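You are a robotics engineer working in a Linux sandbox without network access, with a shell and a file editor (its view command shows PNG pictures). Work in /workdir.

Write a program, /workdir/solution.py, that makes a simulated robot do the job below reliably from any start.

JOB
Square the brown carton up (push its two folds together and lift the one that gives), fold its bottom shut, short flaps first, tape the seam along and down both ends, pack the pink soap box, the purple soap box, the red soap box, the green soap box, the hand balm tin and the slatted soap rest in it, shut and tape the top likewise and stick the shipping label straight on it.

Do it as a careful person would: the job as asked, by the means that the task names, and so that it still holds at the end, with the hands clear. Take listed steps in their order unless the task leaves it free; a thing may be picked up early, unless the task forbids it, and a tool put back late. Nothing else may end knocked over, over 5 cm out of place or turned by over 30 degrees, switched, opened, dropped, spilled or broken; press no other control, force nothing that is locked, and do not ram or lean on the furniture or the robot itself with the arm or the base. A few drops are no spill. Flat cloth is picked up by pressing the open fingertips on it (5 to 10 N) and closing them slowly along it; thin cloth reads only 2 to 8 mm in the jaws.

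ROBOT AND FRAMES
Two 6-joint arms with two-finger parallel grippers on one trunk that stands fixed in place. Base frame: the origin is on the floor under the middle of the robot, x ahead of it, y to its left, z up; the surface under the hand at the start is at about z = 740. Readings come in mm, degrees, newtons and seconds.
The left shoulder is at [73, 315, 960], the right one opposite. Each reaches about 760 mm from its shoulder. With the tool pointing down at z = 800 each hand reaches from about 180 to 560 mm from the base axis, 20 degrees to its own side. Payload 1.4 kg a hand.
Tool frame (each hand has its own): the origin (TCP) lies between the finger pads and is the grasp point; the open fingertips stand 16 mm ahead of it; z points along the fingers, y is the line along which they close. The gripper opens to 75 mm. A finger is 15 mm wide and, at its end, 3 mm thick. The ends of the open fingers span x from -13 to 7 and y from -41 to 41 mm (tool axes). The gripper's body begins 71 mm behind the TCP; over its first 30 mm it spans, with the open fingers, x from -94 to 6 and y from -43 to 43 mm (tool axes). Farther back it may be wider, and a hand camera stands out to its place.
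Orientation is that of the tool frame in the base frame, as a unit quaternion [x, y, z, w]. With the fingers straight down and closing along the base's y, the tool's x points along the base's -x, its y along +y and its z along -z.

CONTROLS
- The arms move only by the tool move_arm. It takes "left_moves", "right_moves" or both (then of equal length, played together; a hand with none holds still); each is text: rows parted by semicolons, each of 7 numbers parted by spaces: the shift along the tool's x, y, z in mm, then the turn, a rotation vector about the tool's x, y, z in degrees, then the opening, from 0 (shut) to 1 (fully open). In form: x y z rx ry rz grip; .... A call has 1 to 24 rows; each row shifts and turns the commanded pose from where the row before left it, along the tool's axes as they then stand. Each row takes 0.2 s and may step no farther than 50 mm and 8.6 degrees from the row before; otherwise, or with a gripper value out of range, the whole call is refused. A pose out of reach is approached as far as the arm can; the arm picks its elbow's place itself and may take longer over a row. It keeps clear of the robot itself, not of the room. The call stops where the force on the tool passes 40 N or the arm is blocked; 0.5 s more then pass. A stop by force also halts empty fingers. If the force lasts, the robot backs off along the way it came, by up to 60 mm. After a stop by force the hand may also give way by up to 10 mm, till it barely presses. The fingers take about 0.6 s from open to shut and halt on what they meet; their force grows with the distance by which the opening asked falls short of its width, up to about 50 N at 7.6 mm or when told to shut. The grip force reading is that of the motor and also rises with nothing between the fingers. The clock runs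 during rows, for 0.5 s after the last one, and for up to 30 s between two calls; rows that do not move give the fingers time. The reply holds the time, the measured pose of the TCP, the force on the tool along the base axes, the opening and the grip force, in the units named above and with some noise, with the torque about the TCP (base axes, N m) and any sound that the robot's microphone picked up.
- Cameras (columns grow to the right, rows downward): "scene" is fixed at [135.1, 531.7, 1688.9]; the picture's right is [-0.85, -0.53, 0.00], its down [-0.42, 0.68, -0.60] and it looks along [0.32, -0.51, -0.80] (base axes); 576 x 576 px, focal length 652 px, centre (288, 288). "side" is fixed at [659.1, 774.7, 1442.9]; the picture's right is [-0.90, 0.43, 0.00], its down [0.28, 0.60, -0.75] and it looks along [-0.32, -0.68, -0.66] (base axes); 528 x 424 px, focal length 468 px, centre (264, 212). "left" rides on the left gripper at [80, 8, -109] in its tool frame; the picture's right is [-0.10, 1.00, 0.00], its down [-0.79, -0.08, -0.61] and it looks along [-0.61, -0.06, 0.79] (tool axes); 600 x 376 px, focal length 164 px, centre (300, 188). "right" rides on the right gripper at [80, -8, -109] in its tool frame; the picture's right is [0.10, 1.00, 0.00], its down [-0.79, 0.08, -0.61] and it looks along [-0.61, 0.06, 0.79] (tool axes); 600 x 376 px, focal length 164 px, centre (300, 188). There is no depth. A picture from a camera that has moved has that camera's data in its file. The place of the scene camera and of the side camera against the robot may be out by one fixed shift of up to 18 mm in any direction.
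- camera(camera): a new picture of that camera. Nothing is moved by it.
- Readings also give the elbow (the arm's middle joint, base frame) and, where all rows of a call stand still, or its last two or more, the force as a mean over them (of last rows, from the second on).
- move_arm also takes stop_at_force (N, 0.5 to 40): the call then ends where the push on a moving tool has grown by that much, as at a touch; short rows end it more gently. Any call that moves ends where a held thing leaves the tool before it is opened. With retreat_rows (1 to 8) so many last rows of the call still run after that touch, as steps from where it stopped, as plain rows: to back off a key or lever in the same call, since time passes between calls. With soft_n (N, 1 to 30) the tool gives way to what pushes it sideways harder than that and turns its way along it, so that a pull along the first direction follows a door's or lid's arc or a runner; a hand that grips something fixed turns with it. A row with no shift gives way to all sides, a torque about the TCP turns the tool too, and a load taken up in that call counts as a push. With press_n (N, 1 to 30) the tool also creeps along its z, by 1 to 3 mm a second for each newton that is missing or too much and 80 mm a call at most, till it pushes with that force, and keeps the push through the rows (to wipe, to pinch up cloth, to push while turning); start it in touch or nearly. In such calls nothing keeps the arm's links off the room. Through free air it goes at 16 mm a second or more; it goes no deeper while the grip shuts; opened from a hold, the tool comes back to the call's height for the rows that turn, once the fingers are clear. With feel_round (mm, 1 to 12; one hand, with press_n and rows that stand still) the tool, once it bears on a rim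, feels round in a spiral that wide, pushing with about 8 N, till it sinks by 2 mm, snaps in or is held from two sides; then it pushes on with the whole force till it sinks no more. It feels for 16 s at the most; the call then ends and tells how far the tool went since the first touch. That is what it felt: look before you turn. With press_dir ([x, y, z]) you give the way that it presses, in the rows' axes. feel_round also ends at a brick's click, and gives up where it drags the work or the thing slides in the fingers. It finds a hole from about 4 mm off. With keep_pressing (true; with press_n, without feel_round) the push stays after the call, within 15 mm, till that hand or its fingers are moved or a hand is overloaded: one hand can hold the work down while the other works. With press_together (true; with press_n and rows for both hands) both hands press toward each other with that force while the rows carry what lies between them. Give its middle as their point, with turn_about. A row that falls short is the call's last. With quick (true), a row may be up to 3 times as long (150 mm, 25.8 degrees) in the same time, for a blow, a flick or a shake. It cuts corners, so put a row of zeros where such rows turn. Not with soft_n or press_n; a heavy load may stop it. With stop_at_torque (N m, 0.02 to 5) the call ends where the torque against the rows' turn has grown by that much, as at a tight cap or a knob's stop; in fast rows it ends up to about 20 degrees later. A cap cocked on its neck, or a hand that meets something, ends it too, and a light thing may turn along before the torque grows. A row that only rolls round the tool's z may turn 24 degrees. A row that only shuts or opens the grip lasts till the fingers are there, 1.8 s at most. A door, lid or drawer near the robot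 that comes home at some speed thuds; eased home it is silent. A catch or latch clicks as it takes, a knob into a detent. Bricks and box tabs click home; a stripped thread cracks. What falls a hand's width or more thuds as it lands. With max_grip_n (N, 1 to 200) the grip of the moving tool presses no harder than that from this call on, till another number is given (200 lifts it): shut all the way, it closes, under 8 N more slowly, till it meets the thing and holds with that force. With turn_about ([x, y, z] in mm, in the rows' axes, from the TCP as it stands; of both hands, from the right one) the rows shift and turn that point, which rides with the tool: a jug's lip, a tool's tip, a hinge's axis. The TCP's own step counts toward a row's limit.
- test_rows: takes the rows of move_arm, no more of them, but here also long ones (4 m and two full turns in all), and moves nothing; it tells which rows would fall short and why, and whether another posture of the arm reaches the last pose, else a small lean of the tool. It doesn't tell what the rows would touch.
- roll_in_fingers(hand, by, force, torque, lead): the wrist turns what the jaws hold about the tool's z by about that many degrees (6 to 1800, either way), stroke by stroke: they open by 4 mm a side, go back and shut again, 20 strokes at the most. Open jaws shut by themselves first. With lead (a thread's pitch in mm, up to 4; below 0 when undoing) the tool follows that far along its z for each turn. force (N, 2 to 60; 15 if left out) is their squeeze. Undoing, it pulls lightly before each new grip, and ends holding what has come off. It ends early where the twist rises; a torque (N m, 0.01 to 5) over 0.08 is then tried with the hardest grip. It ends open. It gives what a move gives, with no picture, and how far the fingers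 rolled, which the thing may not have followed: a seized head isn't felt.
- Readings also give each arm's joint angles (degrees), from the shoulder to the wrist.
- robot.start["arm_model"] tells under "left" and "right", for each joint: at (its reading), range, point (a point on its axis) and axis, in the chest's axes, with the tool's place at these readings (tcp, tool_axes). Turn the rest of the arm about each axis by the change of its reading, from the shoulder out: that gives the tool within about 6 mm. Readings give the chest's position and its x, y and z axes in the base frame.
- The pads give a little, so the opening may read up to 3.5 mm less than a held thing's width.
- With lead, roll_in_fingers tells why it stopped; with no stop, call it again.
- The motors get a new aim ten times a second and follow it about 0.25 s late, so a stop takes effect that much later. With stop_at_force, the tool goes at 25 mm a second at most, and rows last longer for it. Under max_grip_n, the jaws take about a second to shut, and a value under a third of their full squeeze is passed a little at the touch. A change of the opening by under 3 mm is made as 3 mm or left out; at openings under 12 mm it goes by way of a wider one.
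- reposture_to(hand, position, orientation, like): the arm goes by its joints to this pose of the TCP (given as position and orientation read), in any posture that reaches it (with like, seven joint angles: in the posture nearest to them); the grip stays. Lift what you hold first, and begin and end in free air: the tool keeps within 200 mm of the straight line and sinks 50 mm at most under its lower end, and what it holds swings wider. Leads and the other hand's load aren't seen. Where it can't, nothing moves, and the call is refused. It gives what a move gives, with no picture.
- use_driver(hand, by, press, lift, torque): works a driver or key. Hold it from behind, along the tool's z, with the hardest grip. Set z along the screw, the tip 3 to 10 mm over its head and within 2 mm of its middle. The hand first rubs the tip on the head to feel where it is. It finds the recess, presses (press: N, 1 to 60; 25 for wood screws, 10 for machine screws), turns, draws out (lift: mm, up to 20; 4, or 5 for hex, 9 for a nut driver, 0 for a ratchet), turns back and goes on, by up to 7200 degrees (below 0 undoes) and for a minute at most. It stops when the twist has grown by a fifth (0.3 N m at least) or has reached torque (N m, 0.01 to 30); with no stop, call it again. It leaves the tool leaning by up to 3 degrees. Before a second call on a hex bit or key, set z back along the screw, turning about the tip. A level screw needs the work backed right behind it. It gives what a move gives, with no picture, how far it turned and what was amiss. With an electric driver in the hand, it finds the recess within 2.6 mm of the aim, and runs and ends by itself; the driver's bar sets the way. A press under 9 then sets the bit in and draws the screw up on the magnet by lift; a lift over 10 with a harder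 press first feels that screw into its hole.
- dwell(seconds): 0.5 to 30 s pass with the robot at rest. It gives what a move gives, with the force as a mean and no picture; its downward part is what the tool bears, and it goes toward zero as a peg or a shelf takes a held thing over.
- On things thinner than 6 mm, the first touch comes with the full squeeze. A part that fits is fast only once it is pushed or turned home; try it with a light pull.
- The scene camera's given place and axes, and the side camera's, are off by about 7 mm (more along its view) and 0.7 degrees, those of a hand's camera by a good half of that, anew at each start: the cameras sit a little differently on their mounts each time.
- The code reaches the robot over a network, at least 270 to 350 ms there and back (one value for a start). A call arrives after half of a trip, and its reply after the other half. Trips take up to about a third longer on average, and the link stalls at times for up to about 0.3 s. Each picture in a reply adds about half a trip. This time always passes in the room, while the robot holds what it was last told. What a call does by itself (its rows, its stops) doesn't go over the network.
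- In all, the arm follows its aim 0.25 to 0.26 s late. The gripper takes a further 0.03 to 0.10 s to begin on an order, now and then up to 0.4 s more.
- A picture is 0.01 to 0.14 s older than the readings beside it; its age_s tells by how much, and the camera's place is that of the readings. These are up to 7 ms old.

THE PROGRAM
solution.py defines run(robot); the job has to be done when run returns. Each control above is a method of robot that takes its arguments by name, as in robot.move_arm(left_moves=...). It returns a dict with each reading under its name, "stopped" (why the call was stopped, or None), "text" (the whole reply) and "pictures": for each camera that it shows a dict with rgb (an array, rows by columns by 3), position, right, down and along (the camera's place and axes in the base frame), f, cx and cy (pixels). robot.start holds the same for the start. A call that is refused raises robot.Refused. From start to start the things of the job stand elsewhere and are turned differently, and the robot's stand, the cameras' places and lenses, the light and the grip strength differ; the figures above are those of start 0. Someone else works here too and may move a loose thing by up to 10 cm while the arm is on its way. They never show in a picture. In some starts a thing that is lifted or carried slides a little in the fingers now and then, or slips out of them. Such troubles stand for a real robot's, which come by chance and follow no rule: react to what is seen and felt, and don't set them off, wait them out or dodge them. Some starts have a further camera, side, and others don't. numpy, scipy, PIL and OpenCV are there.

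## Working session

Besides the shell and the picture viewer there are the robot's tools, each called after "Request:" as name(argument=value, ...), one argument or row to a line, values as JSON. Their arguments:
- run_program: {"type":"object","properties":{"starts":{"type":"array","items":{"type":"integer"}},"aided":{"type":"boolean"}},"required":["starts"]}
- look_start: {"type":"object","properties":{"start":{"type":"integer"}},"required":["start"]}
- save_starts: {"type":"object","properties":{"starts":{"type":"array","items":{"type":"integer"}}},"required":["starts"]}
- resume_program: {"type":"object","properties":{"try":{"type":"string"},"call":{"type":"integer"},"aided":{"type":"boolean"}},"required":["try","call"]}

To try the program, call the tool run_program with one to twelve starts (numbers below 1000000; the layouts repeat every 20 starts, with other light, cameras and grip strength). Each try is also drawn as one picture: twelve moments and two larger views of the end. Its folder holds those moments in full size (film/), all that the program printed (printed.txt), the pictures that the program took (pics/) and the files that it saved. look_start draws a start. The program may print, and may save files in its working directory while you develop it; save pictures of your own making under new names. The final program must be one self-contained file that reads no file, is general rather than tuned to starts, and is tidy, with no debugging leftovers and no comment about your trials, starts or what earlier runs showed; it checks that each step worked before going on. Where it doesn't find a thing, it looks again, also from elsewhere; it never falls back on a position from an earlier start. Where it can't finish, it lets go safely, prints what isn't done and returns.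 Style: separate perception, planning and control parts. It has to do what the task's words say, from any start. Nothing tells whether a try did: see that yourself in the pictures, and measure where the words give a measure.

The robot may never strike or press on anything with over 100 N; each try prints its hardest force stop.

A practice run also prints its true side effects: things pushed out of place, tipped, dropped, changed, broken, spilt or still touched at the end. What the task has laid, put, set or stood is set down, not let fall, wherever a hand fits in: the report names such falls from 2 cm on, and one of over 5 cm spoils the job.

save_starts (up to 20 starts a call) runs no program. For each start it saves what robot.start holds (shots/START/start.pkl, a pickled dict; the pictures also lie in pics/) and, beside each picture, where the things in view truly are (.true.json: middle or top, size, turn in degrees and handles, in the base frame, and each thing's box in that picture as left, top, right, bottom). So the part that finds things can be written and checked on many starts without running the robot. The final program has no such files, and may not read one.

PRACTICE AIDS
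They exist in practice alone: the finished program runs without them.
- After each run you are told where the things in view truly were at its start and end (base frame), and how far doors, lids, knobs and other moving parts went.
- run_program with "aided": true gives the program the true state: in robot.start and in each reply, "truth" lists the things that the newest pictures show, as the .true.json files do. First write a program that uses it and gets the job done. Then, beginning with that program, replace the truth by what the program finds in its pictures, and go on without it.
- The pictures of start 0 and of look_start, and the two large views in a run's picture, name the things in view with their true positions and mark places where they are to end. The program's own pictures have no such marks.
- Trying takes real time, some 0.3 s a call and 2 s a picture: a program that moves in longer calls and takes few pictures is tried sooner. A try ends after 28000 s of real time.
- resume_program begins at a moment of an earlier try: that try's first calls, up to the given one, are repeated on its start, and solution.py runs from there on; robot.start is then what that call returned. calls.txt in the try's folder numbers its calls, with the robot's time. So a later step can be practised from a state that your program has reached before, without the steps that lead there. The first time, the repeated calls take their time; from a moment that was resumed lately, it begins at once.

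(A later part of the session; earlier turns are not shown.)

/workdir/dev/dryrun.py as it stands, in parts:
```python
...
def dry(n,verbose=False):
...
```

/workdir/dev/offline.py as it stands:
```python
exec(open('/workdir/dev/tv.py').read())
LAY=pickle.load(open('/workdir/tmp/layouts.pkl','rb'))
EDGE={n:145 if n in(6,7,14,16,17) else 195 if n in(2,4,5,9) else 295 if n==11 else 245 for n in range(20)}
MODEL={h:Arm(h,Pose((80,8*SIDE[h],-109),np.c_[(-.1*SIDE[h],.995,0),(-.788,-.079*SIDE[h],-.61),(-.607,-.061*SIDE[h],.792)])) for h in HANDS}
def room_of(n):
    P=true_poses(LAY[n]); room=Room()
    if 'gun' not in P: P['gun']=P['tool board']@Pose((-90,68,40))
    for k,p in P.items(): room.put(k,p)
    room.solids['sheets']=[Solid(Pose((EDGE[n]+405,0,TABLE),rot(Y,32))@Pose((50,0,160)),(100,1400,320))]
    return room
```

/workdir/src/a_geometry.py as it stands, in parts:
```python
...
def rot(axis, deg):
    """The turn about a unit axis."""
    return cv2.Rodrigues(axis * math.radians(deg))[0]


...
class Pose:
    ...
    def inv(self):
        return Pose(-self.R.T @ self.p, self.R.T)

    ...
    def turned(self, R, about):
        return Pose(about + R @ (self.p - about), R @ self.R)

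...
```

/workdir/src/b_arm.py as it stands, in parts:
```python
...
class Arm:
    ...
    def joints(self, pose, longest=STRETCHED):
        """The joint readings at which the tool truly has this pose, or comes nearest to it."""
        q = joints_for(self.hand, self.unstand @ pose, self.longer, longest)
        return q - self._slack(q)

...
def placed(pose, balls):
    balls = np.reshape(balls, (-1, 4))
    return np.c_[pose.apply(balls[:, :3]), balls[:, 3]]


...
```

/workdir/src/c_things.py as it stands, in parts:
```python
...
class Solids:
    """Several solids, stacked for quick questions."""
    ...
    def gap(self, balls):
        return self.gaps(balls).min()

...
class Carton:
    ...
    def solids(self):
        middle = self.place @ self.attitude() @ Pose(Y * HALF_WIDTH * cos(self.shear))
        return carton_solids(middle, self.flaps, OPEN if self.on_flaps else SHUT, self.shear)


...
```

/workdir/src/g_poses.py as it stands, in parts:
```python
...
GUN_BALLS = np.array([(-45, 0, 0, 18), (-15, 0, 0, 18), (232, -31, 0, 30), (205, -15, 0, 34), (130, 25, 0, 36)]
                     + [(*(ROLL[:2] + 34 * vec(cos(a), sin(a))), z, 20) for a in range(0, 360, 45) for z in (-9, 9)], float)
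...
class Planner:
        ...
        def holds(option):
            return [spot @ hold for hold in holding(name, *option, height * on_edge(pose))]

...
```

```bash
cd /workdir; cat dev/dryrun.py | cut -c1-260
```

```text
"""kinematic dry run on a layout: perfect arms, vision replaced by expectation. python3 dev/dryrun.py 3 16"""
exec(open('/workdir/dev/offline.py').read())
from dry import Fake
import glob
for _f in sorted(glob.glob('/workdir/src/[j-x]_*.py')): exec(open(_f).read().replace('raise Trouble(','Trouble(').replace('span < 340','True'))
import tools
TIGHT={}
def log_tight(cell,hand,goal,opening,held):
    for tag,P in (('from',cell.arms.pose(hand)),('to',goal)):
        B=np.vstack([arm_balls(hand,P,max(cell.arms.width(hand),opening or 0)),placed(P,held)])
        g,n=min((Solids(s).gap(B),n) for n,s in cell.room.solids.items() if s)
        if g<12: TIGHT.setdefault((tag,hand,n,sys._getframe(2).f_code.co_name,sys._getframe(3).f_code.co_name),[]).append(round(g))
def dry(n,verbose=False):
    global log,truth,keep_view,log_things,log_gun,log_label,true_error,find_thing,find_held_gun,tape_contrast
    log=print if verbose else (lambda *a:None); truth=keep_view=log_things=log_gun=log_label=true_error=lambda *a:None
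    f=Fake(tools.load(n)); f.start['pictures']=tools.load(n)['pictures']; cell=Cell(f); r=room_of(n)
    r.solids['sheets']=[Solid(Pose((EDGE[n]+(403 if n==16 else 440),0,TABLE),rot(Y,32))@Pose((50,0,160)),(100,1400,320))]
    r.solids['wall']=wall_solids(r.poses['tool board']); cell.room.poses.update(r.poses); cell.room.solids.update(r.solids); C=r.poses['carton']; cell.set_lying(upright(C.p,wrap(C.yaw,180)),2)
    find_held_gun=lambda v,g,*a:(g,1); tape_contrast=lambda *a:np.ones(3); cell.view=lambda h:None; cell.note_lying=cell.note_standing=lambda *a:1; cell.look_for=lambda *a,**k:0; cell.finder=lambda *a,**k:(lambda *a:1); find_thing=lambda *a:1; cell.gun_home=r.
    if 'dry_patch' in globals(): dry_patch(cell)
    cell.arms.go('left',parked('left')); cell.arms.go('right',parked('right')); out=[]
    for step in STEPS[1:]:
        f.trace=[]; t0=time.time(); n0=f.r['time_s']
        log('==',step.__name__); keep={k:r.poses[k] for k in GOODS}; step(cell); [cell.room.put(k,v) for k,v in keep.items() if step is find_goods]; O={k:Solids(v) for k,v in cell.room.solids.items() if k not in('carton','table','gun','goods') and v and k not 
        for t in f.trace[::2]:
            P={h:cell.arms.model[h].true(Pose(t[h+'_position'],Rotation.from_quat(t[h+'_orientation']).as_matrix())) for h in HANDS}
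            B={h:arm_balls(h,P[h],t[h+'_gripper_width']) for h in HANDS}; gg=min(gg,ball_gap(*B.values()))
            if verbose:
                for h in HANDS:
                    if cell.arms.model[h].margin(P[h])<3: print('  LOW',t['time_s'],h,P[h].p,cell.arms.model[h].joints(P[h]))
            for h in HANDS: m=min(m,cell.arms.model[h].margin(P[h])); g=min(g,*[(o.gap(B[h]),k) for k,o in O.items()])
        if verbose or m<4 or g[0]<(5 if g[1] in('goods board','tool board') else 8) and step is not stick_label or gg<15: out.append(f"{step.__name__[:11]} m{m:.0f} g{g[0]:.0f}{g[1][:2]} a{gg:.0f}")
    print(n,*out,f"{f.r['time_s']:.0f}s",sep=' | ')
if __name__=='__main__':
    if os.path.exists('/workdir/dev/drypatch.py'): exec(open('/workdir/dev/drypatch.py').read())
    for n in sys.argv[1:]:
        if n!='-v': dry(int(n),'-v' in sys.argv)

    for k,v in TIGHT.items(): print(*k,len(v),min(v),max(v))
```

```bash
cd /workdir; cat dr; ls dev/drypatch.py; cat > dev/routes.py <<'E'
"""python3 dev/routes.py LAYOUTS: routes that stray far from the direct joint way, and drooping-gun gaps"""
exec(open('/workdir/dev/dryrun.py').read().split("if __name__")[0])
_route=route
def route(arm,start,goal,opening,obstacles,other_arm,held=(),**k):
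    t=time.time(); way,short=_route(arm,start,goal,opening,obstacles,other_arm,held,**k)
    q0,q1=arm.joints(start),arm.joints(goal); Q=np.array([arm.joints(p) for p in way])
    over=np.maximum(Q-np.maximum(q0,q1),np.minimum(q0,q1)-Q).max(0); cell=sys._getframe(1).f_locals['self']; txt=''
    if len(held) and cell.holds['right'] and cell.holds['right'][0]=='gun':
        hold=cell.holds['right'][1]; F=Solids(cell.room.solids['feeder']); g=[]
        for d in (25,45):
            g.append(min(F.gap(placed((p@hold.inv()).turned(rot(Y,d*max(0,(p@hold.inv()).R[2,2])),hold.p),GUN_BALLS)) for p in way))
        if min(g)<10: txt=f'feeder gap drooped {np.round(g)}'
    if over.max()>22 or short or txt: print('  ',arm.hand,*[sys._getframe(i).f_code.co_name for i in (2,3,4)],'over',over.round(),'top',round(max(p.p[2] for p in way)),'minx',round(min(p.p[0] for p in way)),f'short {short:.0f} {time.time()-t:.1f}s',txt)
    return way,short
for n in sys.argv[1:]: dry(int(n))
E
(python3 dev/routes.py 0 4 10 11 > tmp/r1.txt &  python3 dev/routes.py 6 12 16 19 > tmp/r2.txt; wait); cat tmp/r1.txt tmp/r2.txt | cut -c1-180; sed -n '/    def turned/,/^$/p' src/a_geometry.py
```

```text
#!/bin/bash
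cd /workdir; (python3 dev/dryrun.py 0 1 2 3 4 5 6 7 8 9 > tmp/d1.txt 2>&1 & python3 dev/dryrun.py 10 11 12 13 14 15 16 17 18 19 > tmp/d2.txt 2>&1; wait); cat tmp/d1.txt tmp/d2.txt | cut -c1-260
   right bring_gun lay_gun run_tape over [12. 42.  0.  0. 14.  0.] top 1172 minx 106 short 0 0.3s 
   left carry move_to_fold dry over [ 0. 34.  1. 22.  0. 11.] top 1229 minx 297 short 0 0.1s 
   left pick_up take_for_packing pack over [ 9.  2.  0. 54.  0.  0.] top 1182 minx 353 short 0 0.1s 
   right bring_gun lay_gun run_tape over [ 0. 14. 33. 52.  5. 25.] top 1589 minx 204 short 0 0.4s 
0 | fold_long_f m-0 g99 a27 | fetch_gun m-0 g9to a36 | tape_seam m-0 g2to a20 | tape_seam m10 g1to a18 | 507s
   left carry move_to_fold dry over [ 0. 34.  1. 22.  0. 11.] top 1229 minx 297 short 0 0.1s 
   right peel_label stick_label dry over [ 0. 52.  0.  0.  5.  0.] top 1244 minx 349 short 0 0.3s 
4 | tape_seam m8 g2to a20 | tape_seam m10 g2to a15 | stick_label m4 g-3fe a61 | 516s
   left tumble stand_up dry over [ 1. 28.  0. 21.  0.  0.] top 1276 minx 169 short 0 0.3s 
   right bring_gun lay_gun run_tape over [ 5. 51. 22. 32. 24.  0.] top 1487 minx 202 short 0 0.3s 
   left carry move_to_fold dry over [ 0. 34.  1. 22.  0. 11.] top 1229 minx 297 short 0 0.1s 
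   left pick_up take_for_packing pack over [ 6. 29.  0.  0.  0.  7.] top 996 minx 337 short 0 0.1s 
10 | fold_long_f m-0 g99 a27 | fetch_gun m-0 g9to a50 | tape_seam m-0 g1to a20 | tape_seam m10 g1to a15 | 507s
   right tumble stand_up dry over [ 0. 53.  8.  9.  0.  0.] top 1144 minx 222 short 0 0.2s 
   right bring_gun lay_gun run_tape over [ 0. 37.  0. 16.  1. 10.] top 1369 minx 234 short 0 0.2s feeder gap drooped [-12.  18.]
   left carry move_to_fold dry over [ 0. 34.  1. 22.  0. 11.] top 1229 minx 297 short 0 0.1s 
   right bring_gun sight_gun run_tape over [0. 3. 0. 0. 0. 0.] top 1095 minx 446 short 0 0.0s feeder gap drooped [ 9. 77.]
   right peel_label stick_label dry over [ 0. 40.  0.  0.  0.  0.] top 1216 minx 488 short 0 0.1s 
11 | fold_long_f m-0 g99 a27 | fetch_gun m-0 g9to a38 | tape_seam m-0 g1to a20 | tape_seam m10 g1to a18 | return_gun m3 g9to a99 | 515s
   left tumble stand_up dry over [ 7. 20. 37. 25.  0. 20.] top 1150 minx 243 short 0 0.2s 
   right bring_gun lay_gun run_tape over [19. 28.  3. 11.  6.  0.] top 1250 minx 143 short 0 0.3s 
   left carry move_to_fold dry over [ 0. 34.  1. 22.  0. 11.] top 1229 minx 297 short 0 0.1s 
   right bring_gun lay_gun run_tape over [ 1. 34. 14.  0. 19.  0.] top 1120 minx 225 short 0 0.3s feeder gap drooped [ 3. 38.]
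6 | tape_seam m10 g1to a19 | tape_seam m10 g1to a15 | 528s
   right bring_gun lay_gun run_tape over [ 0. 44.  4. 17.  2.  9.] top 1363 minx 209 short 0 0.2s 
   left carry move_to_fold dry over [ 0. 34.  1. 22.  0. 11.] top 1229 minx 297 short 0 0.1s 
   right peel_label stick_label dry over [ 3. 29.  0.  0.  0.  0.] top 1040 minx 369 short 0 0.3s 
12 | fold_long_f m-0 g99 a27 | fetch_gun m-0 g9to a40 | tape_seam m-0 g1to a20 | tape_seam m10 g2to a18 | 515s
   right tumble stand_up dry over [ 0. 43.  0.  5.  0.  0.] top 1210 minx 196 short 0 0.3s 
   right bring_gun lay_gun run_tape over [ 6. 12. 25.  0. 13.  0.] top 1435 minx 124 short 0 0.3s 
   right bring_gun lay_gun run_tape over [ 0.  8. 36.  0. 10.  0.] top 1500 minx 214 short 0 0.4s 
   right peel_label stick_label dry over [ 0. 65.  0.  0.  1.  0.] top 1098 minx 274 short 0 0.2s 
16 | tape_seam m10 g2to a23 | tape_seam m10 g-4ro a19 | turn_to_lab m13 g49ro a4 | stick_label m10 g-3la a11 | 543s
   right tumble stand_up dry over [ 0. 31.  7. 11.  4.  0.] top 1298 minx 222 short 0 0.2s 
   right bring_gun lay_gun run_tape over [ 5. 51. 29. 32. 24.  0.] top 1475 minx 202 short 0 0.4s 
   left carry move_to_fold dry over [ 0. 34.  1. 22.  0. 11.] top 1229 minx 297 short 0 0.1s 
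   right peel_label stick_label dry over [14. 56.  0.  0.  1.  0.] top 1212 minx 335 short 0 0.2s 
19 | fold_long_f m-0 g99 a27 | fetch_gun m-0 g9to a36 | tape_seam m-0 g1to a20 | tape_seam m10 g1to a18 | 518s
    def turned(self, R, about):
        return Pose(about + R @ (self.p - about), R @ self.R)
ls: cannot access 'dev/drypatch.py': No such file or directory
```

```bash
cd /workdir && wc -l src/*
```

```text
   106 src/a_geometry.py
   147 src/b_arm.py
   252 src/c_things.py
   270 src/d_vision.py
   197 src/e_find.py
    52 src/f_plan.py
   466 src/g_poses.py
   117 src/h_arms.py
   181 src/i_cell.py
   320 src/j_steps.py
   403 src/k_steps.py
   103 src/m_run.py
   127 src/y_dev.py
  2741 total
```

```bash
cd /workdir && cat src/f_plan.py
```

```text
# --------------------------------------------------------------------------------------
# Planning: ways through the room
# --------------------------------------------------------------------------------------
def route(arm, start, goal, opening, obstacles, other_arm, held=(), room_wanted=22.0):
    """Poses from start to goal that keep the arm and what it holds (balls in the tool frame) clear,
    and by how many mm the best way found falls short of that."""

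    def gap(q):
        pose = arm.at(q)
        if arm.margin(pose) < -1:
            return -99.0
        balls = np.vstack([arm_balls(arm.hand, pose, opening), placed(pose, held)])
        return min(obstacles.gap(balls), ball_gap(balls, other_arm) - 15)

    q0, q1 = arm.joints(start), arm.joints(goal)
    gap0, gap1 = gap(q0), gap(q1)
    chance = np.random.default_rng(0)
    best, least = None, np.inf
    for trial in range(400):
        spread = vec(12, 14, 14, 14, 8, 8) * min(1.8, 0.4 + trial / 40)
        parts = np.sort(chance.uniform(0, 1, 0 if trial == 0 else 1 if trial < 80 else 2))
        vias = [np.clip(q0 + (q1 - q0) * t + chance.normal(size=6) * spread, JOINT_LOW + 5, JOINT_HIGH - 5)
                for t in parts]
        knots = [q0, *vias, q1]
        way = np.vstack([np.linspace(a, b, int(np.abs((b - a) * (1.5, 1.5, 1, 1, 1, 0.7)).max() / 6) + 2)[1:]
                         for a, b in zip(knots, knots[1:])])
        short = 0.0
        for i in chance.permutation(len(way)):
            wanted = min(room_wanted, gap0 - 1 + 4 * (i + 1), gap1 - 1 + 4 * (len(way) - 1 - i))
            short = max(short, wanted - gap(way[i]))
            if short >= least:
                break
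        if short < least:
            best, least = way, short
        if least == 0:
            break
    return [arm.at(q) for q in best[:-1]] + [goal], least


def parked(hand):
    return tip_pose(vec(290, 350 * SIDE[hand], 1010), rot(Y, -12) @ DOWN)


def survey_poses(hand):
    """Views of the table from postures unlike enough to show all of an arm's errors."""
    postures = ((-24, -8, 100, 68, 0, -24), (-9, -9, 133, 22, 21, 42), (-3, 42, 75, 75, -43, 2),
                (-1, 7, 123, 79, -39, -81), (-57, -27, 160, -10, 6, -64), (-53, 22, 97, 68, 40, -37),
                (-61, 14, 110, 65, 25, 105))
    mirror = vec(SIDE[hand], 1, 1, 1, SIDE[hand], SIDE[hand])
    return [arm_chain(hand, mirror * posture)[0] for posture in postures]
```

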